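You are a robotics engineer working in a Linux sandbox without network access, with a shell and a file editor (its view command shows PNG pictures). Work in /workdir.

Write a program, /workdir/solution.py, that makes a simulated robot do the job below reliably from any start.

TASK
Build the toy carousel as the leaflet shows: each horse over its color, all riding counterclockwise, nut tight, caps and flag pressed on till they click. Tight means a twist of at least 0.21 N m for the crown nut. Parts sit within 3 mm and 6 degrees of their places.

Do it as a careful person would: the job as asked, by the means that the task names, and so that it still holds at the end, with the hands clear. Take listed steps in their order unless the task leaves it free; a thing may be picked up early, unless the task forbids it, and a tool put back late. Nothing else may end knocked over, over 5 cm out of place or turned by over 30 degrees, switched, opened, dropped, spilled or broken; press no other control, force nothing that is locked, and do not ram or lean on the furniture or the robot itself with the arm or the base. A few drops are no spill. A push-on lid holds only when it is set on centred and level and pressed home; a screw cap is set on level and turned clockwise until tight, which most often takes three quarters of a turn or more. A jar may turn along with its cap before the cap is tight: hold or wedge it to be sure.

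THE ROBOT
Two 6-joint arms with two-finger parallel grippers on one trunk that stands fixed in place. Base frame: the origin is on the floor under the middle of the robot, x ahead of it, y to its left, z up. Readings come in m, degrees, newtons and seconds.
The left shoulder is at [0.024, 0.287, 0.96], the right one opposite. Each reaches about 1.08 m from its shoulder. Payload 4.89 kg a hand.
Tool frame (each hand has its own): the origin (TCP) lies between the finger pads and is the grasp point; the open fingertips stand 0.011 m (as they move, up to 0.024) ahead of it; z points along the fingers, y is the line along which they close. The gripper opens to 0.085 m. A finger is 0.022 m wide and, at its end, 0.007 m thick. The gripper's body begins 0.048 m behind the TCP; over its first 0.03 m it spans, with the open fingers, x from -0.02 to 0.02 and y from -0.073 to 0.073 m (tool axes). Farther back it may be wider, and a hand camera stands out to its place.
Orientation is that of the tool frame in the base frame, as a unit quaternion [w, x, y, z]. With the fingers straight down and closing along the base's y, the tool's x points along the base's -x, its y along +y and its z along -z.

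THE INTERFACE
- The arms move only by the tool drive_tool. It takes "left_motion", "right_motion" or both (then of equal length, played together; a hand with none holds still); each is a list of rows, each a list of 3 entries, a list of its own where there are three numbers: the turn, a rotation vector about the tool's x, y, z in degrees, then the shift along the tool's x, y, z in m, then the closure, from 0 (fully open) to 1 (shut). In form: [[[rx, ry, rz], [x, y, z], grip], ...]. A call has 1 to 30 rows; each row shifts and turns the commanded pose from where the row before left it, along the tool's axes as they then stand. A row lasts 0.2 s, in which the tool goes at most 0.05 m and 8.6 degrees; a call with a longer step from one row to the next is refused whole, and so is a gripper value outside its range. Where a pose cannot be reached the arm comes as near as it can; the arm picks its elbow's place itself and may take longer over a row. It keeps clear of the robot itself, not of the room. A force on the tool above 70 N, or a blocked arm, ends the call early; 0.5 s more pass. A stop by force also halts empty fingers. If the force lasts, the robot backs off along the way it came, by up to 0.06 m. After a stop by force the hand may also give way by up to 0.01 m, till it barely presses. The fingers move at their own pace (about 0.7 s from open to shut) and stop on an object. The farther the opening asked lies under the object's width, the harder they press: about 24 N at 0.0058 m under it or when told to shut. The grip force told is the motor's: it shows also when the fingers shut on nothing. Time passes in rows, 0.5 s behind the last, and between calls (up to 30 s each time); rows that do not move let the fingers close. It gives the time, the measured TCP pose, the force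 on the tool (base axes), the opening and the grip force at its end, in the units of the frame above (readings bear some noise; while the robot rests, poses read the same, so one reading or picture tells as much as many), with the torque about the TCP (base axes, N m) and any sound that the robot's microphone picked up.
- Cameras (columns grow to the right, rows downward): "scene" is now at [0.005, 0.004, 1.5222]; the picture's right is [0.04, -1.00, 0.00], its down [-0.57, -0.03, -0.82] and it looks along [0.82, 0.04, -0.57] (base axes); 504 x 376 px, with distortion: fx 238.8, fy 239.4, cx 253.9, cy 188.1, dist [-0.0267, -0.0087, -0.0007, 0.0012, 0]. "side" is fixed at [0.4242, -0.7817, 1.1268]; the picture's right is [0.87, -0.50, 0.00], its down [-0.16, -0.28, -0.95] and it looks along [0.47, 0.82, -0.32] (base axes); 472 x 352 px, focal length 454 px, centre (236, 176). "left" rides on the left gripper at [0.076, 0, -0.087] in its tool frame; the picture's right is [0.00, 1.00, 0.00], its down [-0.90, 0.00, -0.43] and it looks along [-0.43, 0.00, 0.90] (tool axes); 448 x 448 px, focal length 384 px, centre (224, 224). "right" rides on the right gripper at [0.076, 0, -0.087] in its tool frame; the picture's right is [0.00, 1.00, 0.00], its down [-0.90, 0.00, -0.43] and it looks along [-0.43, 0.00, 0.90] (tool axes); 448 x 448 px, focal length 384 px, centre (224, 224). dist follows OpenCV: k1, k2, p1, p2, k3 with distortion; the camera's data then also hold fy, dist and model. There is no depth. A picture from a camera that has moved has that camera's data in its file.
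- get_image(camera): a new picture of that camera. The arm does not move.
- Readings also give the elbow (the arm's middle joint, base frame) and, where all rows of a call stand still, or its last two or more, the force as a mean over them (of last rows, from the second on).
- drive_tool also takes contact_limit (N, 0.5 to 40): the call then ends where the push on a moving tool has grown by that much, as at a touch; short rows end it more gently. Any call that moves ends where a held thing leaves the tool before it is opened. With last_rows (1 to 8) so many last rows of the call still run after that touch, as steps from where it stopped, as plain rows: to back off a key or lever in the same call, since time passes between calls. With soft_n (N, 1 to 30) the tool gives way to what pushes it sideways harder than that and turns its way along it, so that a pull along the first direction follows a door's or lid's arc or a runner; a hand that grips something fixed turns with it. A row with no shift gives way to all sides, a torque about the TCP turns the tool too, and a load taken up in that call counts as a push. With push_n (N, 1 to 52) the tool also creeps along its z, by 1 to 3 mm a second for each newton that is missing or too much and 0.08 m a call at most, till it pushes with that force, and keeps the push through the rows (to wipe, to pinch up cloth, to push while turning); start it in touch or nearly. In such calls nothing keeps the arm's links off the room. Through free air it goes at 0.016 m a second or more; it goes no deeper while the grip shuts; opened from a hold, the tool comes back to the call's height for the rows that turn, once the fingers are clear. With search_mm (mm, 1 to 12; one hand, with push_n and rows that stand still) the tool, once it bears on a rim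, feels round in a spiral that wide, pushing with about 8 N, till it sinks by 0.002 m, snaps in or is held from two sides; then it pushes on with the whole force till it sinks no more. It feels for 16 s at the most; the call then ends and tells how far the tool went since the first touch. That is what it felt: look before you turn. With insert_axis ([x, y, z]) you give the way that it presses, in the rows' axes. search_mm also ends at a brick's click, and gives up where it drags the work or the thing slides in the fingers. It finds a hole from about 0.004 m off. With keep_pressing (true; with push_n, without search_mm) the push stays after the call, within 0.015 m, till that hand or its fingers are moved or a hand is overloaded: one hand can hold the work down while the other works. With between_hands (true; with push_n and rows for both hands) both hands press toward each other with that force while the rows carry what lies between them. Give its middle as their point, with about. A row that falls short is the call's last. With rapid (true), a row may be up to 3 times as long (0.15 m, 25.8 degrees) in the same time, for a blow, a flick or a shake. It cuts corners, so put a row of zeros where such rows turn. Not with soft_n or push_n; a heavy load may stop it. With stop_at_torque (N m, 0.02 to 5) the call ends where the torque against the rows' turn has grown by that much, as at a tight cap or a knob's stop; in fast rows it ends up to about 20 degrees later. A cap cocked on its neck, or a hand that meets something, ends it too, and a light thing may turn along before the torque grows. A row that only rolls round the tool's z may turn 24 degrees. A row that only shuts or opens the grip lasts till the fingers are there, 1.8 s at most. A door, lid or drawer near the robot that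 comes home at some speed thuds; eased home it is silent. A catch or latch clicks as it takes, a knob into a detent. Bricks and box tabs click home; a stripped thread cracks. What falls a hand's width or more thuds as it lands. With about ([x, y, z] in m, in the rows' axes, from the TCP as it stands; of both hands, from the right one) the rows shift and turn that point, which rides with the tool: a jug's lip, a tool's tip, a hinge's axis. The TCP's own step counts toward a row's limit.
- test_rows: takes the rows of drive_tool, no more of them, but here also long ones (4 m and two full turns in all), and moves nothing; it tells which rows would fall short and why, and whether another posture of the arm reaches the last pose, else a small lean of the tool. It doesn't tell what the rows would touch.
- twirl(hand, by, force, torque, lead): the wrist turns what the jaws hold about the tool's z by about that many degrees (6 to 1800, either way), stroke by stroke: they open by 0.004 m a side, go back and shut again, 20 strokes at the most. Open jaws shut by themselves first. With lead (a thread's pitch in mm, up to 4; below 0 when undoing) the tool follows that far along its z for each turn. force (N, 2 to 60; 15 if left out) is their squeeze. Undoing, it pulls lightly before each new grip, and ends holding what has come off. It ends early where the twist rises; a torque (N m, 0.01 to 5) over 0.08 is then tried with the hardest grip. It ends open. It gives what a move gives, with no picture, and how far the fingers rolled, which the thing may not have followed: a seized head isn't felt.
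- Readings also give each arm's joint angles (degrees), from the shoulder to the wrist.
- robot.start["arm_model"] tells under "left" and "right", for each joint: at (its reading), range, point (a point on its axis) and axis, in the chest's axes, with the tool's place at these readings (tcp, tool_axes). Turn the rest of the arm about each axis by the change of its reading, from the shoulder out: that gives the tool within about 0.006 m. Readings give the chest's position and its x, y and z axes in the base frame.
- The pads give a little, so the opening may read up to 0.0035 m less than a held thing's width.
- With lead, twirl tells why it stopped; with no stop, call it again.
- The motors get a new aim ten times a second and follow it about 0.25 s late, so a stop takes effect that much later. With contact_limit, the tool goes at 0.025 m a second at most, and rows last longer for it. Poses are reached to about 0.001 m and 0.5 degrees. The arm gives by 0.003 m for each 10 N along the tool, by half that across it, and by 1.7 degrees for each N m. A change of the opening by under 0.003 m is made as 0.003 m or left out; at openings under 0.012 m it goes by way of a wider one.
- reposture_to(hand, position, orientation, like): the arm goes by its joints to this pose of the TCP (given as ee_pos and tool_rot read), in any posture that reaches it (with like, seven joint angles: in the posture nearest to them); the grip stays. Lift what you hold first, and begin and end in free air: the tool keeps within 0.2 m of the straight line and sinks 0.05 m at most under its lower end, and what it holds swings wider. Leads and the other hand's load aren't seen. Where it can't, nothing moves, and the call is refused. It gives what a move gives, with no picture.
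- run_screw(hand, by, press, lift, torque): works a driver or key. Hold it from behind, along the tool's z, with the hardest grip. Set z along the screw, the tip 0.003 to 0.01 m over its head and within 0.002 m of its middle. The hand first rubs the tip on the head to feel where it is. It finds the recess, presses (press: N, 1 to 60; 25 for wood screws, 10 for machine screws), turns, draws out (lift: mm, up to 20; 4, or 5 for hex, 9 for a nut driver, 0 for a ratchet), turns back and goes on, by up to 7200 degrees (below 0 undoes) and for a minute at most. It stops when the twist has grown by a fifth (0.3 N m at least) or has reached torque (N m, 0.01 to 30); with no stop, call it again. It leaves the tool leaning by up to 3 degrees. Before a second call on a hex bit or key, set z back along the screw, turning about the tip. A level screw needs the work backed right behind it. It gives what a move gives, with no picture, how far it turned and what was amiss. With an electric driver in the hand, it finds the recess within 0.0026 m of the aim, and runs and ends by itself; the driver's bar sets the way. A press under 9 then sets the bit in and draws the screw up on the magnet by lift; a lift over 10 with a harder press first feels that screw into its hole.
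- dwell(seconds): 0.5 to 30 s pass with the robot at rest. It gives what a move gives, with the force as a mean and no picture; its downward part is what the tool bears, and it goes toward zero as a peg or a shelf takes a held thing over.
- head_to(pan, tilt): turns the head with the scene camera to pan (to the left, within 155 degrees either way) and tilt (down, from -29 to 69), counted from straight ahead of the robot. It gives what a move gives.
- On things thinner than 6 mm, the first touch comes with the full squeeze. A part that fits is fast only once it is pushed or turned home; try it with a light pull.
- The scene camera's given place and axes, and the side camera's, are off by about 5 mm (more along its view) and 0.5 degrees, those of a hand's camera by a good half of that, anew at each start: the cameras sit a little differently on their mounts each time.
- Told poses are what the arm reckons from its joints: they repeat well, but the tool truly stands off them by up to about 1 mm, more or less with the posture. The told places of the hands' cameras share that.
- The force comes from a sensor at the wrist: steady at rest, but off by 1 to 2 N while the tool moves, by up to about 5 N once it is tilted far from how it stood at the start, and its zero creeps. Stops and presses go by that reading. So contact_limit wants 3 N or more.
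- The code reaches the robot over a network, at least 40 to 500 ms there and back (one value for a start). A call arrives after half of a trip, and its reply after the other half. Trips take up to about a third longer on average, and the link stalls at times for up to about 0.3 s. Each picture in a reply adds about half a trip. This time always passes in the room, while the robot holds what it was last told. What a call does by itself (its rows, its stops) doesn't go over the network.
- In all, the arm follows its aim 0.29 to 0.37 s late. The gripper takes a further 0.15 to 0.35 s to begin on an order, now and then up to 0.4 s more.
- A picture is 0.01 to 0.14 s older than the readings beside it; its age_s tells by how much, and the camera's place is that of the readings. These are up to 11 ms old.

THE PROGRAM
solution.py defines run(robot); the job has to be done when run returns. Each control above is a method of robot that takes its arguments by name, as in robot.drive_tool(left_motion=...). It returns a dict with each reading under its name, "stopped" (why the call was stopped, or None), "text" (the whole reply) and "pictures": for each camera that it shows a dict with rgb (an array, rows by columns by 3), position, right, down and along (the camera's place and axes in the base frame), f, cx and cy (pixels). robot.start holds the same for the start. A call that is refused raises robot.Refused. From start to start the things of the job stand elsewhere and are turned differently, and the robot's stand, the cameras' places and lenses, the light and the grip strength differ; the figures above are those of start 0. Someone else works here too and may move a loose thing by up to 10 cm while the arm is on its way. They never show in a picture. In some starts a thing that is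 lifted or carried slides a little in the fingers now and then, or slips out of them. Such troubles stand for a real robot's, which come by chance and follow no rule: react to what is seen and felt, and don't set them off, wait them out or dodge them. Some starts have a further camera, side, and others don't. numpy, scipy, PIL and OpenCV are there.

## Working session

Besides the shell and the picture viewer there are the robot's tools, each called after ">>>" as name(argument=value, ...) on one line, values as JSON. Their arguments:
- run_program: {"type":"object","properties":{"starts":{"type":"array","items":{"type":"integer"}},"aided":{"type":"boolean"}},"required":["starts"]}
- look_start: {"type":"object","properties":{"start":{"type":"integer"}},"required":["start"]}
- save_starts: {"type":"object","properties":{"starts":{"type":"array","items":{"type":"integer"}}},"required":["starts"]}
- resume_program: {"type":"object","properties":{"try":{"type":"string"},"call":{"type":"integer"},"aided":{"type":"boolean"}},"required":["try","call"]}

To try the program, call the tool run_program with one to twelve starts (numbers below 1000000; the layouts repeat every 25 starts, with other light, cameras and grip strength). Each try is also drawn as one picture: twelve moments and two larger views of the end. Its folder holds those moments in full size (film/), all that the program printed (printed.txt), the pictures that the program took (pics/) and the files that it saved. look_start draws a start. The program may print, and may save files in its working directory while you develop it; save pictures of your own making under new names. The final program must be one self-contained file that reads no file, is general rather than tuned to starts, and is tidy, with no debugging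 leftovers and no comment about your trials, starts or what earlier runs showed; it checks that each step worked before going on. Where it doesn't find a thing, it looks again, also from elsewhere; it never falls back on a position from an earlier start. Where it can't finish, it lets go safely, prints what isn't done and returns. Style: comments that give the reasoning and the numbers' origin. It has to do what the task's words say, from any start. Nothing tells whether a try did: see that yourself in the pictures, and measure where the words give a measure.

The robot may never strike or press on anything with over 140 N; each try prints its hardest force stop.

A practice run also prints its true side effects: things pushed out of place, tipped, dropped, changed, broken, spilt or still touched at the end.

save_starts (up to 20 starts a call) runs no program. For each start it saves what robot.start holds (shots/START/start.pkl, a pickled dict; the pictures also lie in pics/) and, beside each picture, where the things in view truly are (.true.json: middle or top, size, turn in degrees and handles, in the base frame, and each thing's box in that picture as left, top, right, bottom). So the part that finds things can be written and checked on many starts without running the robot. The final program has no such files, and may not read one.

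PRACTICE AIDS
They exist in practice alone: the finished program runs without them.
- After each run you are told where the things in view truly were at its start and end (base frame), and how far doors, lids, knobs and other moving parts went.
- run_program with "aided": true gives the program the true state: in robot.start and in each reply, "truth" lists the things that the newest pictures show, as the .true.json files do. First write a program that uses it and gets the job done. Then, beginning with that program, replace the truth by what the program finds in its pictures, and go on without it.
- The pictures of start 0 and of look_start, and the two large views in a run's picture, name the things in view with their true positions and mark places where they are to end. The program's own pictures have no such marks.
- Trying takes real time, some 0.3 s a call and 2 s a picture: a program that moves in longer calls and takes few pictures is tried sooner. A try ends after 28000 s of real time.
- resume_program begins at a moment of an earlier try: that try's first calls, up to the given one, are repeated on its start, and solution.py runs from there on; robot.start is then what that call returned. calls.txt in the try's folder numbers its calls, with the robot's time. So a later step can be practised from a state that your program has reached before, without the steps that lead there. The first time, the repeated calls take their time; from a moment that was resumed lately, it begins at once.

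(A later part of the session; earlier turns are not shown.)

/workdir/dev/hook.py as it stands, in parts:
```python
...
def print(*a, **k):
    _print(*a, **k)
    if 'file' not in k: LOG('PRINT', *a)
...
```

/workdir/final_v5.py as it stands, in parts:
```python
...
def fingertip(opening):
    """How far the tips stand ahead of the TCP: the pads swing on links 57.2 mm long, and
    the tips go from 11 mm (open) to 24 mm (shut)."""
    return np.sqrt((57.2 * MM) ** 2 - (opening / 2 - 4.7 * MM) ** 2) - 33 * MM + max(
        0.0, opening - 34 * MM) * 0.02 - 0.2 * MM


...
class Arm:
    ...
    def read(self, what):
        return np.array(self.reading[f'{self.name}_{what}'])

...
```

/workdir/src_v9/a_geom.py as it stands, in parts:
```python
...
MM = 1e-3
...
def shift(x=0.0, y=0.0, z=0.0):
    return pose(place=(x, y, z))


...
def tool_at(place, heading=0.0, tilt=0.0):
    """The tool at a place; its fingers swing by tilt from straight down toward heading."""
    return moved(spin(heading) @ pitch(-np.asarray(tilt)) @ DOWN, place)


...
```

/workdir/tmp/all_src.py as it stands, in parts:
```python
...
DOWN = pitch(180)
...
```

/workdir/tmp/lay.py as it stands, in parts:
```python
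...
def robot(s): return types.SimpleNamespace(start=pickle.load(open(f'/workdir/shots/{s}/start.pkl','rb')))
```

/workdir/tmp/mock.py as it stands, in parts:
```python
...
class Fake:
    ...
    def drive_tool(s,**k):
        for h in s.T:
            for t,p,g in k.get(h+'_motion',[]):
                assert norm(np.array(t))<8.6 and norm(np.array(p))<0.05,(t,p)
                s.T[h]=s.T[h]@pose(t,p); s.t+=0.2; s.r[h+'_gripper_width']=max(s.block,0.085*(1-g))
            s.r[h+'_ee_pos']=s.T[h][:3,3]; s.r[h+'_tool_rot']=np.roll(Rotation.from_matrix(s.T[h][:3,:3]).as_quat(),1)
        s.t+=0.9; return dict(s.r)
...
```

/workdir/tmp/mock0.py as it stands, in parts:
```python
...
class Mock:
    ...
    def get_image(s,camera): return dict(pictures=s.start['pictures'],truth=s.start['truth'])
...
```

```bash
cd /workdir && cp final_v5.py solution.py; grep -h -A14 "PRESS cap" runs/045_start155/dev.txt runs/045_start156/dev.txt | cut -c1-160; grep -h -B16 "PRESS cap" runs/045_start155/dev.txt runs/045_start156/dev.txt | cut -c1-160
```

```text
 787.0 PRESS cap@white
 792.2   look#74 r c362 0.3s deck s0.99 h0.93 n144 d[ 0.3  0.2 -0.2] l0.0 E[ 0.2 -0.5 -0.5] t0 y-0 ; cap@white s0.98 h1.00 n44 d[ 0.5  0.1 -0.2] l0.3 E[-0.5 -0.
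 797.2     touch z 891.1 F [0.8 0.4 1.4]
 798.9     push z 891.0 F [0.8 0.5 4. ]
 800.6     push z 890.7 F [0.7 0.2 9. ]
 802.3     push z 890.5 F [ 0.7  0.2 12.8]
 803.9    | 368 drive_tool heard: snap
 803.9     push z 889.4 F [ 0.7  0.4 14.5]
 805.6   look#75 r c370 0.3s deck s1.00 h0.96 n143 d[-0.  -0.2 -0.1] l0.0 E[ 0.2 -0.8 -0.7] t0 y-0 ; cap@white s0.94 h1.00 n43 d[-0.7 -0.7 -0.1] l0.6 E[-0.2 -1.
 810.1   look#76 r c373 1.1s deck s0.98 h0.65 n135 d[ 0.  -0.1  0.1] l0.0 E[ 0.2 -0.9 -0.5] t0 y-0 ; blue horse s0.96 h0.99 n160 d[ 0.3 -0.2  0.1] l0.5 E[ 0.1 -
 818.0   look#77 r c377 0.4s deck s0.99 h0.65 n115 d[ 0.2  0.3 -0.1] l0.0 E[ 0.5 -0.5 -0.6] t0 y-0 ; pink horse s0.98 h0.94 n168 d[ 0.3  0.1 -0.1] l0.4 E[ 0.6 -
 832.6   look#78 r c385 0.4s deck s1.00 h0.62 n107 d[-0.4 -0.1 -0. ] l0.0 E[ 0.1 -0.6 -0.6] t0 y-0 ; pink horse s1.00 h0.99 n173 d[-0.4  0.1 -0. ] l0.1 E[ 0.1 -
 832.6 SWING pink horse True [0.] 1s
 832.6 SET RIGHT pink horse
 839.9   look#79 r c389 0.4s deck s1.00 h0.66 n115 d[ 0.2  0.1 -0. ] l0.0 E[ 0.3 -0.5 -0.7] t0 y-0 ; blue horse s0.97 h0.98 n157 d[ 0.2  0.3 -0. ] l0.5 E[ 0.1 -
--
 646.1 PRESS cap@yellow
 651.5   look#72 r c301 0.3s deck s0.97 h0.41 n75 d[0.5 0.  0.1] l0.0 E[ 0.1  0.2 -0. ] t0 y0 ; cap@yellow s1.00 h1.00 n47 d[-1.6  1.4  0.1] l2.0 E[-208.5  166.
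 656.4     touch z 887.5 F [-0.1  1.2  2.4]
 657.9     push z 887.2 F [-0.4  1.1  6.2]
 659.4     push z 887.0 F [-0.5  1.1  9.4]
 660.8     push z 886.9 F [ 0.   1.2 12.2]
 662.3    | 307 drive_tool heard: snap
 662.3     push z 886.7 F [-0.8  1.  15. ]
 663.8   look#73 r c309 0.2s deck s0.94 h0.40 n75 d[-0.2  0.2  0.2] l0.0 E[-0.1  0.4  0.2] t0 y0 ; cap@yellow s1.00 h1.00 n34 d[1.2 1.3 0.1] l2.6 E[-207.3  168.
 663.8 PLAN cap green right cost 4.6  tilt 22/23 1.0s
 671.3   look#74 r c313 0.2s deck s1.00 h0.62 n63 d[ 0.5  0.2 -0.1] l0.0 E[0.4 0.7 0. ] t0 y0 ; cap s1.00 h1.00 n53 d[1.  0.2 0. ] l0.0 E[0.7 0.6 0.2] t0
 677.4   picked w16.7
 683.1   look#75 r c318 0.3s *cap@green s0.83 h0.45 n10 d[-1.3  0.2 -0.1] l1.0 E[0.1 0.5 0.6] t1 ; deck s0.94 h0.19 n35 d[-0.5 -0.5 -0.2] l0.0 E[-0.1  0.2 -0.1]
 689.1     down4 free h 2.5 xy-entry [-0.  -0.5] xy-seat [-0.7 -0.4] F [-0.9  0.7  1. ]
 691.9     push z 877.3 F [-0.8  0.7  4.1]
 737.8    | 332 drive_tool heard: snap
 737.8     push z 871.9 F [-0.4 -1.2  6.6]
 741.6   look#69 l c335 0.3s deck s0.97 h0.59 n99 d[-0.2 -0.1  0.1] l0.0 E[-1.1 -0.4  0.2] t0 y-0 ; cap@green s0.98 h1.00 n60 d[-0.9 -1.   0. ] l0.6 E[-1.7 -0.9
 741.6 PLAN cap white right cost 3.4  tilt 23/23 0.3s
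 751.7   look#70 r c339 0.1s cap s1.00 h1.00 n54 d[ 0.3 -0.3 -0.5] l0.0 E[ 0.5 -0.8 -0.4] t0
 758.1   picked w18.0
 762.2   look#71 r c344 0.3s *cap@white s0.97 h0.67 n30 d[-0.3 -0.4 -0.1] l0.3 E[ 1.2 -1.  -0.9] t0 ; deck s0.99 h0.61 n104 d[ 1.1 -0.3 -0.1] l0.0 E[ 0.1 -0.7 -
 764.4   look#72 r c346 0.3s *cap@white s0.96 h0.68 n30 d[ 0.  -0.  -0.1] l0.2 E[ 0.6 -1.  -0.6] t0 ; deck s0.99 h0.60 n106 d[0.2 0.  0.2] l0.0 E[ 0.3 -0.7 -0.3
 771.1     down4 free h 2.1 xy-entry [ 0.4 -0.2] xy-seat [ 0.8 -1.9] F [0.5 1.2 0.9]
 774.2     push z 877.1 F [0.6 0.8 3.5]
 775.9     push z 877.0 F [0.7 0.9 8. ]
 777.6     push z 876.9 F [ 1.   0.9 11.2]
 779.2     push z 876.5 F [ 0.6  1.3 14.6]
 780.9     push z 874.3 F [ 0.9  1.1 14.9]
 782.6     push z 872.3 F [ 0.9  0.7 14.9]
 787.0   look#73 r c359 0.3s deck s1.00 h0.58 n98 d[-0.3 -0.1 -0.1] l0.0 E[-0.  -0.7 -0.3] t0 y-0 ; cap@white s0.99 h1.00 n56 d[-0.4 -0.4 -0.1] l0.2 E[-1.  -0.7
 787.0 PRESS cap@white
--
 595.4 PLAN cap yellow right cost 3.9  tilt 22/23 1.6s
 607.7   look#66 r c273 0.2s deck s1.00 h0.48 n72 d[-0.1  0.7 -1. ] l0.0 E[ 0.1  0.4 -0.1] t0 y1 ; cap s1.00 h1.00 n54 d[ 0.8 -0.1 -1. ] l0.0 E[50.5  8.3  0.2] 
 613.7   picked w16.7
 618.7   look#67 r c278 0.3s *cap@yellow s0.96 h0.55 n16 d[-2.3  0.2 -2.2] l1.8 E[-207.2  167.3  146.3] t0 ; deck s0.97 h0.59 n106 d[-0.3 -0.3  0.1] l0.0 E[-0.2
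 620.5   look#68 r c280 0.4s *cap@yellow s0.79 h0.63 n29 d[ 1.5  0.2 -2. ] l2.1 E[-207.   161.9  145.1] t0 ; deck s0.98 h0.59 n104 d[ 0.2  0.2 -0.1] l0.0 E[-0.1
 622.2   look#69 r c282 0.4s *cap@yellow s0.94 h0.53 n18 d[-1.4 -0.3  1.9] l2.1 E[-208.   165.9  142.4] t0 ; deck s0.96 h0.59 n102 d[-0.1  0.4  0. ] l0.0 E[-0.2
 624.1   look#70 r c284 0.4s *cap@yellow s0.77 h0.64 n28 d[ 1.4  0.2 -1.9] l2.4 E[-207.2  163.3  144.3] t0 ; deck s0.98 h0.61 n103 d[ 0.1 -0.3  0. ] l0.0 E[-0.1
 630.4     down4 free h 1.9 xy-entry [-0.2 -0.5] xy-seat [0.1 0.1] F [-0.7  0.5  2.7]
 633.1     push z 873.7 F [-1.2  0.7  5.4]
 634.6     push z 873.7 F [-1.7  1.   8.5]
 636.1     push z 871.9 F [-0.8  0.4 11.1]
 637.6     push z 871.8 F [-1.1  0.4 13.9]
 639.1     push z 871.7 F [-1.   0.7 17.2]
 640.5     push z 871.6 F [-1.2  0.6 21.4]
 642.0     push z 871.6 F [-0.8  1.2 24. ]
 646.1   look#71 r c298 0.3s deck s0.98 h0.57 n91 d[-0.2 -0.2 -0.1] l0.0 E[-0.3  0.2 -0.2] t0 y0 ; cap@yellow s1.00 h1.00 n59 d[ 0.9  1.9 -0.1] l1.3 E[-206.9  1
 646.1 PRESS cap@yellow
```

```bash
cd /workdir && grep -n "def tool_at" -A12 src/a_geom.py; grep -n "^CAP\b" -A5 src/b_shapes.py; grep -n "^FLAG\b" -A9 src/b_shapes.py; python - <<'EOF'
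import numpy as np
exec(open('/workdir/final_v5.py').read())
np.set_printoptions(precision=3, suppress=True)
print(tool_at((0,0,0), 0, 15))
print(tool_at((0,0,0), 0, 15) @ shift(10.5*MM, 0, -fingertip(0)))
EOF
python - <<'EOF'
import glob, re
# how fingertip presses went in the hook runs
from collections import Counter
C = Counter()
for f in sorted(glob.glob('/workdir/runs/0[1-4]*_start*/dev.txt')):
    L = open(f).read().split('\n')
    for i, l in enumerate(L):
        if ' PRESS ' in l:
            kind = l.split()[2][:3]; F = []; snap = False
            for m in L[i + 1:i + 25]:
                if ' PRESS ' in m or 'PLAN' in m or 'PRINT' in m or 'SWING' in m: break
                if 'push z' in m: F.append(float(m.split()[-1].strip(']')) if m.split()[-1] != ']' else float(m.split()[-2]))
                if 'snap' in m or 'click' in m: snap = True
            C[kind, snap] += 1
            if not snap or kind == 'cap' and max(F or [0]) > 25 or max(F or [0]) > 40: print(f[14:27], l, snap, F)
print(C)
EOF
```

```text
117:def tool_at(place, heading=0.0, tilt=0.0):
118-    """The tool at a place; its fingers swing by tilt from straight down toward heading."""
119-    return moved(spin(heading) @ pitch(-np.asarray(tilt)) @ DOWN, place)
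120-
121-
122-class Trouble(Exception):
123-    """A step did not work; the caller looks again and tries anew."""
184:CAP = Shape(
185-    [Turned([(0, 0, 'dark'), (4, 0, 'red'), (8.6, 0, 'red'), (8.85, 12, 'red'),
186-             (8.35, 13.8, 'red'), (6.4, 15.7, 'red'), (3.75, 16.5, 'red'), (0, 16.5, None)])],
187-    [[(0, 0, 8.3, 8.9)]], is_round=True)
188-CANOPY = Shape(
189-    [Turned([(104.4, 0, 'stripes'), (104.4, 13.4, 'stripes'), (60, 25.6, 'stripes'),
197:FLAG = Shape(
198-    [Turned([(0, 0, 'dark'), (3.1, 0, 'blue'), (9.5, 0, 'blue'), (9.5, 12.7, 'blue'),
199-             (8.3, 14.8, 'blue'), (5.3, 16.6, 'blue'), (1.05, 16.6, 'gold'),
200-             (1.05, 43.3, 'gold'), (0, 43.3, None)]),
201-     Plate([(0.5, 27.3), (25.8, 34.8), (0.5, 41.7)], (-0.4, 0.4), 'gold')],
202-    [[(0, 0, 8.5, 9.5)], chain((0, 0, 20), (0, 0, 42), 2, 7), chain((4, 0, 31), (24, 0, 35), 2, 5),
203-     chain((4, 0, 39), (18, 0, 36), 2, 4)], heart=9)
204-
205-
206-def horse_shape(colour):
[[-0.966  0.     0.259  0.   ]
 [ 0.     1.     0.     0.   ]
 [-0.259  0.    -0.966  0.   ]
 [ 0.     0.     0.     1.   ]]
[[-0.966  0.     0.259 -0.016]
 [ 0.     1.     0.     0.   ]
 [-0.259  0.    -0.966  0.02 ]
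 [ 0.     0.     0.     1.   ]]
012_start28/d 1577.9 PRESS cap@yellow False [4.3, 8.1, 11.7, 15.8, 19.7, 24.6, 29.1, 33.1, 38.9]
012_start28/d 2094.5 PRESS cap@pink False []
012_start28/d 2120.8 PRESS cap@pink False []
012_start28/d 2129.2 PRESS cap@pink False []
012_start28/d 2137.8 PRESS cap@pink False []
018_start46/d 1426.7 PRESS cap@white False []
018_start47/d 1506.0 PRESS cap@yellow False []
026_start97/d 1400.5 PRESS flag False []
027_start101/ 1236.2 PRESS flag False []
Counter({('fla', True): 84, ('cap', True): 9, ('cap', False): 7, ('fla', False): 2})
```

```bash
cd /workdir && cat > tmp/probe.py <<'EOF'
import numpy as np
from scipy.spatial.transform import Rotation
def run(robot):
    r = robot.start
    R = Rotation.from_quat(np.roll(r['right_tool_rot'], -1)).as_matrix()
    def show(tag, r, pic=True):
        print(tag, r['right_ee_pos'], r['right_wrist_force'], r['stopped'], [l for l in r['text'].split('\n') if 'heard' in l])
        t = pic and robot.get_image(camera='scene').get('truth') or []
        print('   ', [(a['name'][-5:], a['centre'], a['yaw'], a['tilt']) for a in t if a['centre'][0] > 0.92 and abs(a['centre'][1] + 0.075) < 0.02])
    def go(by, n, rest=2, **k):
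        return robot.drive_tool(right_motion=[[[0, 0, 0], list(R.T @ np.array(by) / 1000 / n), 1]] * n + [[[0, 0, 0], [0, 0, 0], 1]] * rest, **k)
    show('start', r)
    show('shift', go(-21 * R[:, 0] + (0, 0, -27), 4, 4))
    r = go((0, 0, -16), 8, contact_limit=4); show('touch', r)
    p0 = np.array(r['right_ee_pos'])
    step = R @ (np.array([0.15, 0.15, 0.3]) * -8 * R[2])
    for k in range(10):
        r = go(step + 700 * (p0 - r['right_ee_pos']) * (1, 1, 0), 1, 3); show('push', r)
        if 'snap' in r['text']: break
    show('up', go((0, 0, 60), 4))
EOF
cp tmp/probe.py solution.py
```

```text
(no output)
```

>>> resume_program(try="046_start162", call=266, aided=true)

```text
start 162: the program ran to its end; ended at 583 s after 27 calls; force stops 0; side effects: none; picture: runs/049_start162/film.png
truly, at the start (base frame, m): carousel deck middle [0.871, -0.097, 0.843], turned 178.0 degrees; center column middle [0.69, -0.099, 0.792], turned -116.0 degrees; horse pole middle [0.945, -0.248, 0.799], turned -170.0 degrees; carousel horse middle [0.813, -0.354, 0.772], turned -110.0 degrees; horse pole middle [0.953, -0.295, 0.799], turned -170.0 degrees; carousel horse middle [0.885, -0.265, 0.772], turned -81.0 degrees; horse pole middle [0.962, -0.343, 0.799], turned -170.0 degrees; carousel horse middle [0.754, -0.432, 0.772], turned 107.0 degrees; horse pole middle [0.97, -0.39, 0.799], turned -170.0 degrees; carousel horse middle [0.843, -0.488, 0.772], turned -74.0 degrees; horse pole middle [0.978, -0.437, 0.799], turned -170.0 degrees; carousel horse middle [0.896, -0.425, 0.772], turned 92.0 degrees; striped canopy middle [0.912, 0.176, 0.768], turned 13.0 degrees; pole cap middle [0.751, -0.317, 0.748], turned -89.0 degrees; pole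 cap middle [0.761, -0.517, 0.748], turned 93.0 degrees; pole cap middle [0.72, -0.563, 0.748], turned 113.0 degrees
truly, at the end (base frame, m): carousel deck middle [0.87, -0.097, 0.843], turned 178.0 degrees; center column middle [0.87, -0.097, 0.822], turned -119.0 degrees; horse pole middle [0.94, -0.077, 0.804], turned -114.0 degrees; carousel horse middle [0.873, -0.024, 0.816], turned 178.0 degrees; horse pole middle [0.911, -0.156, 0.804], turned -177.0 degrees; carousel horse middle [0.803, -0.073, 0.816], turned -109.0 degrees; horse pole middle [0.873, -0.025, 0.804], turned -133.0 degrees; carousel horse middle [0.826, -0.154, 0.816], turned -38.0 degrees; horse pole middle [0.826, -0.154, 0.804], turned -149.0 degrees; carousel horse middle [0.912, -0.156, 0.816], turned 34.0 degrees; horse pole middle [0.803, -0.072, 0.804], turned -134.0 degrees; carousel horse middle [0.94, -0.077, 0.816], turned 106.0 degrees; striped canopy middle [0.912, 0.176, 0.768], turned 13.0 degrees; pole cap middle [0.751, -0.317, 0.748], turned -89.0 degrees; pole cap middle [1.09, -0.162, 0.748], turned -78.0 degrees; pole cap middle [0.94, -0.077, 0.857], turned 169.0 degrees
[0.9444, -0.0751, 0.8924] [1.1, -0.7, 2.2] stopped in row 7 (right hand): the force on the tool changed by as much as was asked; the commanded pose now lies on the row's line, as far along as the tool got []
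    [(' pole', [0.94, -0.077, 0.804], -114.0, 0), ('horse', [0.94, -0.077, 0.816], 106.0, 0), ('e cap', [0.939, -0.077, 0.859], 169.0, 0)]
push [0.9453, -0.0745, 0.8922] [0.8, -1.0, 5.6] None []
    [(' pole', [0.94, -0.076, 0.804], -114.0, 1), ('horse', [0.94, -0.076, 0.816], 106.0, 1), ('e cap', [0.94, -0.076, 0.859], 169.0, 0)]
push [0.9441, -0.0751, 0.8922] [0.7, -0.5, 8.5] None []
    [(' pole', [0.94, -0.077, 0.804], -114.0, 0), ('horse', [0.94, -0.077, 0.816], 106.0, 0), ('e cap', [0.939, -0.077, 0.858], 169.0, 1)]
push [0.9443, -0.0751, 0.8921] [0.5, -0.6, 11.6] None []
    [(' pole', [0.94, -0.077, 0.804], -114.0, 0), ('horse', [0.94, -0.077, 0.816], 106.0, 0), ('e cap', [0.94, -0.077, 0.858], 169.0, 1)]
push [0.9453, -0.0748, 0.89] [0.7, -0.2, 13.6] None []
    [(' pole', [0.941, -0.076, 0.804], -114.0, 1), ('horse', [0.941, -0.076, 0.816], 106.0, 1), ('e cap', [0.942, -0.076, 0.857], 169.0, 5)]
push [0.9441, -0.0746, 0.8899] [1.1, 0.3, 15.9] None []
    [(' pole', [0.94, -0.076, 0.804], -114.0, 1), ('horse', [0.941, -0.076, 0.816], 106.0, 1), ('e cap', [0.941, -0.076, 0.857], 169.0, 5)]
push [0.9448, -0.076, 0.8899] [1.1, -0.3, 19.1] None []
    [(' pole', [0.941, -0.077, 0.804], -114.0, 1), ('horse', [0.941, -0.077, 0.816], 106.0, 1), ('e cap', [0.941, -0.077, 0.857], 169.0, 5)]
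push [0.945, -0.0748, 0.8899] [0.3, -0.2, 21.8] None []
    [(' pole', [0.941, -0.076, 0.804], -114.0, 1), ('horse', [0.941, -0.076, 0.816], 106.0, 1), ('e cap', [0.941, -0.076, 0.857], 169.0, 5)]
push [0.945, -0.0748, 0.8898] [0.2, -0.5, 25.0] None []
    [(' pole', [0.941, -0.076, 0.804], -114.0, 1), ('horse', [0.941, -0.076, 0.816], 106.0, 1), ('e cap', [0.941, -0.076, 0.857], 169.0, 5)]
push [0.9451, -0.0746, 0.8897] [0.3, -0.3, 29.4] None []
    [(' pole', [0.941, -0.076, 0.804], -114.0, 1), ('horse', [0.941, -0.076, 0.816], 106.0, 1), ('e cap', [0.941, -0.076, 0.856], 169.0, 5)]
push [0.9442, -0.0752, 0.8897] [0.9, -0.3, 32.7] None []
    [(' pole', [0.94, -0.077, 0.804], -114.0, 1), ('horse', [0.941, -0.076, 0.816], 106.0, 1), ('e cap', [0.941, -0.076, 0.856], 169.0, 6)]
up [0.9432, -0.076, 0.9207] [0.7, -0.2, 0.7] None []
    [(' pole', [0.94, -0.077, 0.804], -114.0, 0), ('horse', [0.94, -0.077, 0.816], 106.0, 0), ('e cap', [0.94, -0.077, 0.857], 169.0, 0)]
```

```bash
cd /workdir && cp final_v5.py solution.py; python - <<'EOF'
import glob, re, numpy as np
# highest force before each snap while a cap was held
for f in sorted(glob.glob('/workdir/runs/0[34]*_start*/dev.txt')):
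    L = open(f).read().split('\n'); out = []; F = []; kind = None
    for l in L:
        if ' PLAN ' in l or ' PRESS ' in l:
            if kind and F: out.append('%s%.0f!' % (kind, max(F)))
            kind = {'PLANcap': 'h', 'PRESScap': 'P', 'PRESSfla': 'F'}.get(l.split()[1] + l.split()[2][:3]); F = []
        if 'push z' in l and kind: F.append(float(re.findall(r'-?\d+\.\d*', l)[-1]))
        if 'snap' in l and kind: out.append('%s%.0f' % (kind, max(F or [0]))); kind = None
    print(f[14:26], ' '.join(out))
EOF
```

```text
030_start110 h13 h14 h14 h13 h13 F10
030_start111 h13 h14 h14 h14 h13 F12
030_start112 h10 h13 h14 h13 h14 F14
030_start113 h12 h12 h13 h12 h14 F9
030_start114 h8 h9 h13 h12 h11 F15
030_start115 h14 h11 h13 h13 h14 F15
030_start116 h15 h13 h13 h13 h13 F5
030_start117 h14 h13 h15 h12 h14 F14
030_start118 h14 h13 h13 h11 h10 F9
030_start119 h10 h12 h12 h14 h14 F21
030_start120 h13 h12 h12 h13 h12 F14
030_start121 
031_start122 h13 h14 h10 h14 h14 F18
031_start123 h14 h13 h14 h13 h13 F16
031_start124 h8 h11 h12 h12 h9 F18
031_start125 h12 h14 h12 h10 h14 F9
031_start126 h13 h13 h14 h10 h14 F9
031_start127 h13 h12 h12 h9 h10 F15
031_start128 h12 h14 h14 h11 h9 F16
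031_start129 h13 h9 h13 h12 h14 F11
031_start130 h11 h13 h11 h14 h12 F16
031_start131 h12 h12 h11 h10 h12 F11
031_start132 h13 h14 h15 h14 h14 F13
031_start133 h12 h12 h14 h12 h14 F9
045_start146 h13 h14 h13 h12 h14 F15
045_start147 h12 h12 h12 h13 h13 F3
045_start148 h15 h12 h13 h11 h12 F19
045_start149 h12 h11 h15 h11 h13 F16
045_start150 h12 h15 h12 h13 h14 F14
045_start151 h13 h12 h10 h8 h9 F16
045_start152 h12 h13 h10 h11 h13 F15
045_start153 h14 h12 h10 h12 h11 F13
045_start154 h13 h14 h14 h10 h14 F14
045_start155 h11 h12 h12 h14 h15! P13 F11
045_start156 h24! P12 h13 h14 h12 h13 F22
045_start157 h12 h13 h12 h15 h15 F17
```

```bash
cd /workdir && ls dev; for f in dev/*.py; do [ $f != dev/hook.py ] && { echo "== $f"; head -c 1500 $f; echo; }; done | head -120; python - <<'EOF'
import glob, re, numpy as np
for f in sorted(glob.glob('/workdir/runs/0*_start*/dev.txt')):
    T = open(f).read()
    a = re.findall(r'adjust \w+ \[.*?\] \[.*?\] \[\s*(-?[\d.]+)\s+(-?[\d.]+)', T); b = re.findall(r'(\d+)\.\d   PUT DOWN deck \[\s*(-?[\d.]+)\s+(-?[\d.]+)', T)
    if a and b: print(f[14:27], [(t, round(np.hypot(float(x) - float(a[0][0]), float(y) - float(a[0][1])))) for t, x, y in b])
EOF
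```

```text
deckmove.py
drops.py
e1.py
e2.py
e3.py
e4.py
e5.py
e6.py
e7.py
exp1.py
hook.py
probe.py
resume.py
resume.txt
xlib.py
== dev/deckmove.py


def _build(self):
    self.lookout.survey(); w = self.world
    for thing in (w.deck, w.rack):
        stops = [moved(thing.pose, 0.085 * way) for way in spin(HEADINGS)[:, :3, 0]]
        move = cheapest(w.carry(thing, thing.pose, T, 0.03) for T in stops if not w.in_the_way(thing, T, 4 * MM))
        print(thing.name, move and move.to[:3, 3])
        if move: self.transfer(move)
Job.build = _build

== dev/drops.py


# ---- DEV: lets parts go in mid-carry, to practise the recovery ----
_ODDS = dict(column=0.2, pole=0.06, horse=0.1, cap=0.1, canopy=0.15, nut=0.25, flag=0.2)
def _picked(s, r, dt, m):
    if 'rng' not in _G: _G['rng'] = np.random.default_rng(int(abs(s.world.arms[0].eye.error[0, 3]) * 1e9)); _G['dropped'] = set()
    if m.part not in _G['dropped'] and _G['rng'].uniform() < _ODDS.get(m.part.kind, 0): _G['drop'] = m.arm; _G['dropped'].add(m.part)
_wrap(Job, 'pick', after=_picked)
_play0 = Arm.play
def _dropping(arm, poses=(), rest=2, touch=None):
    if _G.get('drop') is not arm or len(poses) < 3 or not arm.load: return _play0(arm, poses, rest, touch)
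    _G['drop'] = None; k = int(min(_G['rng'].integers(3, 13), len(poses)))
    P = np.array([arm.aim, *poses[:k]]); st = inv(P[:-1]) @ P[1:]; o = 1 - min(arm.width + 0.014, 0.085) / 0.085
    rows = [[t.tolist(), s[:3, 3].tolist(), 1.0 if i < k - 2 else float(o)] for i, (t, s) in enumerate(zip(turn_of(st), st))] + [[[0, 0, 0], [0, 0, 0], float(o)]] * 4
    arm.note(arm.robot.drive_tool(**{arm.name + '_motion': rows})); arm.aim = arm.measured()
    LOG('DROP', _nm(arm.load), 'row', k, 'of', len(poses), (arm.aim @ arm.grasp)[:3, 3] / MM)
    arm.reading = dict(arm.reading, stopped='left the tool')
    raise Trouble('dropped on purpose')
Arm.play = _dropping
_wrap(Planner, 'make_room', after=lambda s, r, dt, p: LOG('MAKE ROOM', _nm(p), r and (_nm(r.part), r.to[:3, 3] / MM), '%.0fs' % dt))
_tumbled = tumbled
def tumbled(views, part,
== dev/e1.py
def run(robot):
    x=X(robot)
    print(os.getcwd(), __file__ if '__file__' in globals() else None)
    x.move('right',[0.55,-0.35,1.08],toolR(0))
    print(x.last.keys(), x.last['text'])
    x.move('left',[0.62,0.3,1.1],toolR(0))
    c=np.array([1.10,0.315,0.87])
    x.look('left',c,0.42,toolR(-4,40),'leaf0',up=8)
    print(x.last.keys(), x.last['text'])
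    for i,(dy,dz) in enumerate([(0.12,0.06),(0,0.06),(-0.12,0.06),(-0.12,-0.04),(0,-0.04),(0.12,-0.04)]):
        x.look('left',c+[dz*0.577+dy*0.06,dy,dz],0.21,toolR(-4,30),f'leaf{i+1}',up=4)
    x.move('left',[0.7,0.3,1.05],toolR(0))
    x.look('left',[0.753,0.316,0.745],0.17,toolR(0),'flag0',up=0)
    x.look('left',[0.753,0.316,0.745],0.17,toolR(70),'flag1',up=0)
    x.look('left',[0.753,0.316,0.745],0.17,toolR(-70),'flag2',up=0)
    x.look('left',[0.657,0.332,0.745],0.15,toolR(-70),'nut0',up=0)
    x.move('left',[0.7,0.3,0.95],toolR(0))
    x.look('left',[0.877,0.377,0.79],0.2,toolR(0),'can0',up=0)
    x.move('left',[0.7,0.3,0.95],toolR(0))
    x.look('left',[0.645,0.474,0.82],0.2,toolR(0),'col0',up=0)
    x.move('left',[0.7,0.2,1.05],toolR(0))
    x.look('left',[0.801,0.078,0.92],0.17,toolR(-20,30),'rod0',up=0)
    x.move('left',[0.7,0.2,1.05],toolR(0))
    x.look('left',[0.801,0.078,0.77],0.32,toolR(0),'deck0',up=0)
    x.move('left',[0.6,0.3,1.05],toolR(0))
    x.look('right',[0.922,-0.193,0.8],0.2,toolR(0,30),'rack0',up=0)
    x.move('right',[0.65,-0.25,0.95],toolR(0))
    x.look('right',[0.636,-0.227,0.78],0.17,tool
== dev/e2.py
def run(robot):
    x=X(robot)
    D=np.array([0.849,0.065,0.77])
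    x.move('right',[0.55,-0.4,1.08],toolR(0))
    for i,(yaw,tilt,dist) in enumerate([(0,0,0.32),(-50,0,0.32),(-100,0,0.33),(50,0,0.33),(-20,25,0.28),(-70,25,0.28),(20,25,0.3),(-20,0,0.42)]):
        x.look('left',D,dist,toolR(yaw,tilt),f'deckL{i}',up=3,via=1.03)
    x.look('left',D+[0,0,0.15],0.15,toolR(-20,50),'rodL0',up=3,via=1.03)
    x.look('left',D+[0,0,0.15],0.15,toolR(-60,50),'rodL1',up=3,via=1.03)
    x.look('left',D+[-0.06,0,0.0],0.2,toolR(-40,45),'deckLow',up=0,via=1.03)
    x.look('left',[0.625,0.142,0.745],0.15,toolR(0,0),'nut0',via=1.0)
    x.look('left',[0.625,0.142,0.745],0.15,toolR(0,45),'nut1',up=3)
    x.look('left',[0.675,0.135,0.745],0.15,toolR(0,0),'flag0',via=0.9)
    x.look('left',[0.675,0.135,0.745],0.16,toolR(-60,0),'flag1',via=0.9)
    x.look('left',[0.675,0.135,0.745],0.17,toolR(-60,40),'flag2',up=3)
    x.look('left',[0.675,0.135,0.745],0.18,toolR(30,35),'flag3',up=3,via=0.9)
    x.look('left',[0.66,0.375,0.8],0.2,toolR(0,0),'col0',via=1.0)
    x.look('left',[0.66,0.375,0.8],0.2,toolR(0,50),'col1',up=3,via=1.0)
    x.look('left',[0.86,0.345,0.79],0.2,toolR(0,0),'can0',via=1.0)
    x.look('left',[0.86,0.345,0.78],0.26,toolR(25,48),'can1',up=3,via=1.0)
    x.look('left',[0.86,0.345,0.79],0.17,toolR(-60,25),'can2',up=3,via=1.0)
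    x.move('left',[0.55,0.35,1.05],toolR(0))
    x.move('left',[0.68,0.25,0.9],toolR(0)); x.pic('left','fingL0')
    for g in (0.3,0.6,0.8,1.0):
        x.setgr
== dev/e3.py
Z=np.array([0,0,1.])
def still(x,h,n=2): x.drive(h,[[[0,0,0],[0,0,0],x.grip[h]]]*n); x.show(h,' still'); x.extra()
def rel(x,h,d,**kw): x.move(h,x.pose(h)[0]+np.array(d),None,**kw)
def run(robot):
    x=X(robot)
    D=np.array([0.849,0.0653,0.])
    x.move('right',[0.55,-0.4,1.08],toolR(0)); still(x,'right'); x.last=robot.dwell(seconds=1); x.show('right','dwell')
    x.move('right',[0.65,-0.3,1.0],toolR(30,20)); x.last=robot.dwell(seconds=1); x.show('right','dwell'); still(x,'right')
    x.move('right',[0.55,-0.4,1.08],toolR(0),still=2); x.last=robot.dwell(seconds=1); x.show('right','dwell')
    print('--- table touch')
    x.move('right',[0.70,-0.40,0.80],toolR(0),grip=1,still=3)
    rel(x,'right',[0,0,-0.05],step=0.002,contact_limit=4); still(x,'right',3); still(x,'right',3)
    rel(x,'right',[0,0,-0.002],still=3); rel(x,'right',[0,0,-0.002],still=3); still(x,'right',3)
    rel(x,'right',[0,0,0.15],still=2)
    print('--- column')
    R=toolR(-15,35); C=np.array([0.66,0.375,0.835])
    x.move('left',C+Z*0.15,R,grip=0.2); x.move('left',C+Z*0.04,R,still=2); x.pic('left','col_pre'); x.move('left',C,R,still=2); x.move('left',C,R,still=2)
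    x.setgrip('left',1); x.pic('left','col_hold')
    x.move('left',C+Z*0.22,R,still=3)
    x.move('left',D+Z*(0.835+0.215),R,still=3); x.move('left',D+Z*(0.835+0.212),R,still=3); x.pic('left','col_over')
    rel(x,'left',[0,0,-0.03],step=0.002,contact_limit=4); still(x,'left',3)
    x.move('left',D+Z*0.86,R,step=0.005,contact_limit=6); still(x
== dev/e4.py
def run(robot):
    x=X(robot); r='right'; l='left'
    rel(x,r,[0,0,0.08],still=2); x.cmd[r]=None
    D=np.array([0.849,0.067,0.]); P=np.array([0.807,0.009,0])
    print('--- horse')
    R=toolR(-90,25); G=np.array([0.765,-0.190,0.773])-0.012*R[:,2]
    x.move(r,G+Z*0.15,R,grip=0.5,still=2); x.cmd[r]=None; x.move(r,G+Z*0.05,R,still=2); x.move(r,G,R,still=2); x.pic(r,'horse_pre')
016_start32/d [('96', 12)]
018_start45/d [('416', 43)]
019_start47/d [('107', 86)]
020_start57/d [('89', 24)]
021_start57/d [('92', 16)]
022_start63/d [('108', 16), ('252', 31)]
026_start96/d [('102', 29)]
027_start107/ [('88', 16)]
030_start113/ [('96', 16)]
030_start121/ [('94', 17)]
031_start132/ [('93', 13)]
045_start157/ [('78', 16)]
```

```bash
cd /workdir && sed -n '/^class Part/,$p' src/b_shapes.py; awk '{printf "%s:%s%s ", $1, int($2), ($4=="get_image"?"i":($4=="dwell"?"D":""))}' runs/046_start166/calls.txt | cut -c700-1700
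```

```text
class Part:
    """One thing on the table, with what is known of it."""

    def __init__(self, kind, shape, colour, name=None):
        self.kind, self.shape, self.colour, self.name = kind, shape, colour, name or kind
        self.pose = None        # where it was last seen
        self.lost = True        # it isn't there, or hasn't been seen yet
        self.fallen = False     # it may lie in any way
        self.on = None          # the rack or the deck, if that carries it
        self.disc = None        # the colour that it stands over, or is on its way to
        self.fast = False       # it has clicked, or is tight
        self.clicks = 0         # how many clicks had been heard before it was put on
        self.tries = 0          # how often it was taken anew, or else pressed or turned
        self.stops = 0          # how often it was set down on the table
        self.nudges = 0         # how often it was pushed free, or set right

    def middle(self):
        return put(self.pose, self.shape.middle[None])[0]

    def posts(self, T=None):
        """Upright cylinders (x, y, top, radius), standing on the table, that cover it."""
        T = self.pose if T is None else T
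        if self.shape.is_round and is_upright(T):
            rz = self.shape.solids[0].rz
            rz = np.vstack([np.linspace(a, b, 2 + int(min(abs(b - a)) / (2 * MM)))
                            for a, b in zip(rz, rz[1:])])
            rz = np.unique(rz, axis=0)
            rz = rz[(rz[:, None] <= rz).all(2).sum(1) == 1]
            return np.c_[put(T, rz[:, 1:] * UP), rz[:, 0]]
        balls = self.shape.balls
        return np.c_[put(T, balls[:, :3]) + balls[:, 3:] * UP, balls[:, 3]]


def make_kit():
    """All parts, the big ones first: once found, they aren't mistaken for smaller ones."""
    return ([Part('deck', DECK, 'wood'), Part('canopy', CANOPY, 'blue'), Part('rack', RACK, 'wood'),
             Part('column', COLUMN, 'cream')]
            + [Part('horse', horse_shape(c), c, c + ' horse') for c in COLOURS]
            + [Part('pole', POLE, 'gold') for _ in COLOURS]
            + [Part('flag', FLAG, 'blue'), Part('nut', NUT, 'gold')]
            + [Part('cap', CAP, 'red') for _ in COLOURS])


def trace(start, rays, bodies):
    """The colour that each ray meets first on the bodies, given as (shape, pose), and how far
    it goes till then."""
    colour, distance = np.full(len(rays), '', 'U8'), np.full(len(rays), np.inf)
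    for shape, T in bodies:
        eye, local = (start - T[:3, 3]) @ T[:3, :3], rays @ T[:3, :3]
        to_middle = shape.middle - eye
        near = np.flatnonzero(to_middle @ to_middle - (local @ to_middle) ** 2 < shape.radius ** 2)
        if len(near):
            far = np.hstack([solid.hits(eye, local[near]) for solid in shape.solids])
            nearer = far.min(1) < distance[near]
            near, far = near[nearer], far[nearer]
            distance[near], colour[near] = far.min(1), np.array(shape.colours)[far.argmin(1)]
    return colour, distance


def clearance(centres, radii, posts):
    """The least gap between a set of balls (... x n x 3) and the posts. As the posts reach
    down to the table, what is clear in one pose is also clear anywhere straight above it."""
    gap = np.full(centres.shape[:-1], 0.1)
    for x, y, top, radius in posts:
        above = centres[..., 2] - top
        near = above < radii + 0.03
        aside = np.hypot(centres[..., 0][near] - x, centres[..., 1][near] - y) - radius
        above = above[near]
        away = np.where(above > 0, np.hypot(np.maximum(aside, 0), above), aside)
        gap[near] = np.minimum(gap[near], away)
    return (gap - radii).min(-1)
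5:211 106:214 107:216 108:217 109:217i 110:219 111:220 112:224 113:224i 114:225 115:228 116:229 117:235 118:235i 119:236 120:241 121:243 122:244 123:246 124:246i 125:248 126:249 127:253 128:253i 129:255 130:258 131:259 132:262 133:265D 134:266 135:268 136:270 137:270i 138:273 139:273i 140:276 141:276i 142:281 143:281i 144:289 145:289i 146:293 147:294i 148:297 149:297i 150:301 151:301i 152:309 153:309i 154:312 155:312i 156:316 157:316i 158:321 159:321i 160:326 161:326i 162:329 163:329i 164:334 165:334i 166:340 167:340i 168:345 169:347 170:350 171:350i 172:355 173:359 174:359i 175:362 176:362i 177:367 178:367i 179:375 180:377 181:377i 182:379 183:380i 184:383 185:383i 186:389 187:392 188:392i 189:395 190:395i 191:398 192:398i 193:403 194:403i 195:412 196:413 197:419 198:419i 199:425 200:429 201:429i 202:431 203:431i 204:434 205:435i 206:439 207:439i 208:471 209:474 210:474i 211:479 212:481 213:484 214:484i 215:487 216:487i 217:489 218:489i 219:492 220:492i 221:496 222:498 223:501 224:501i
```

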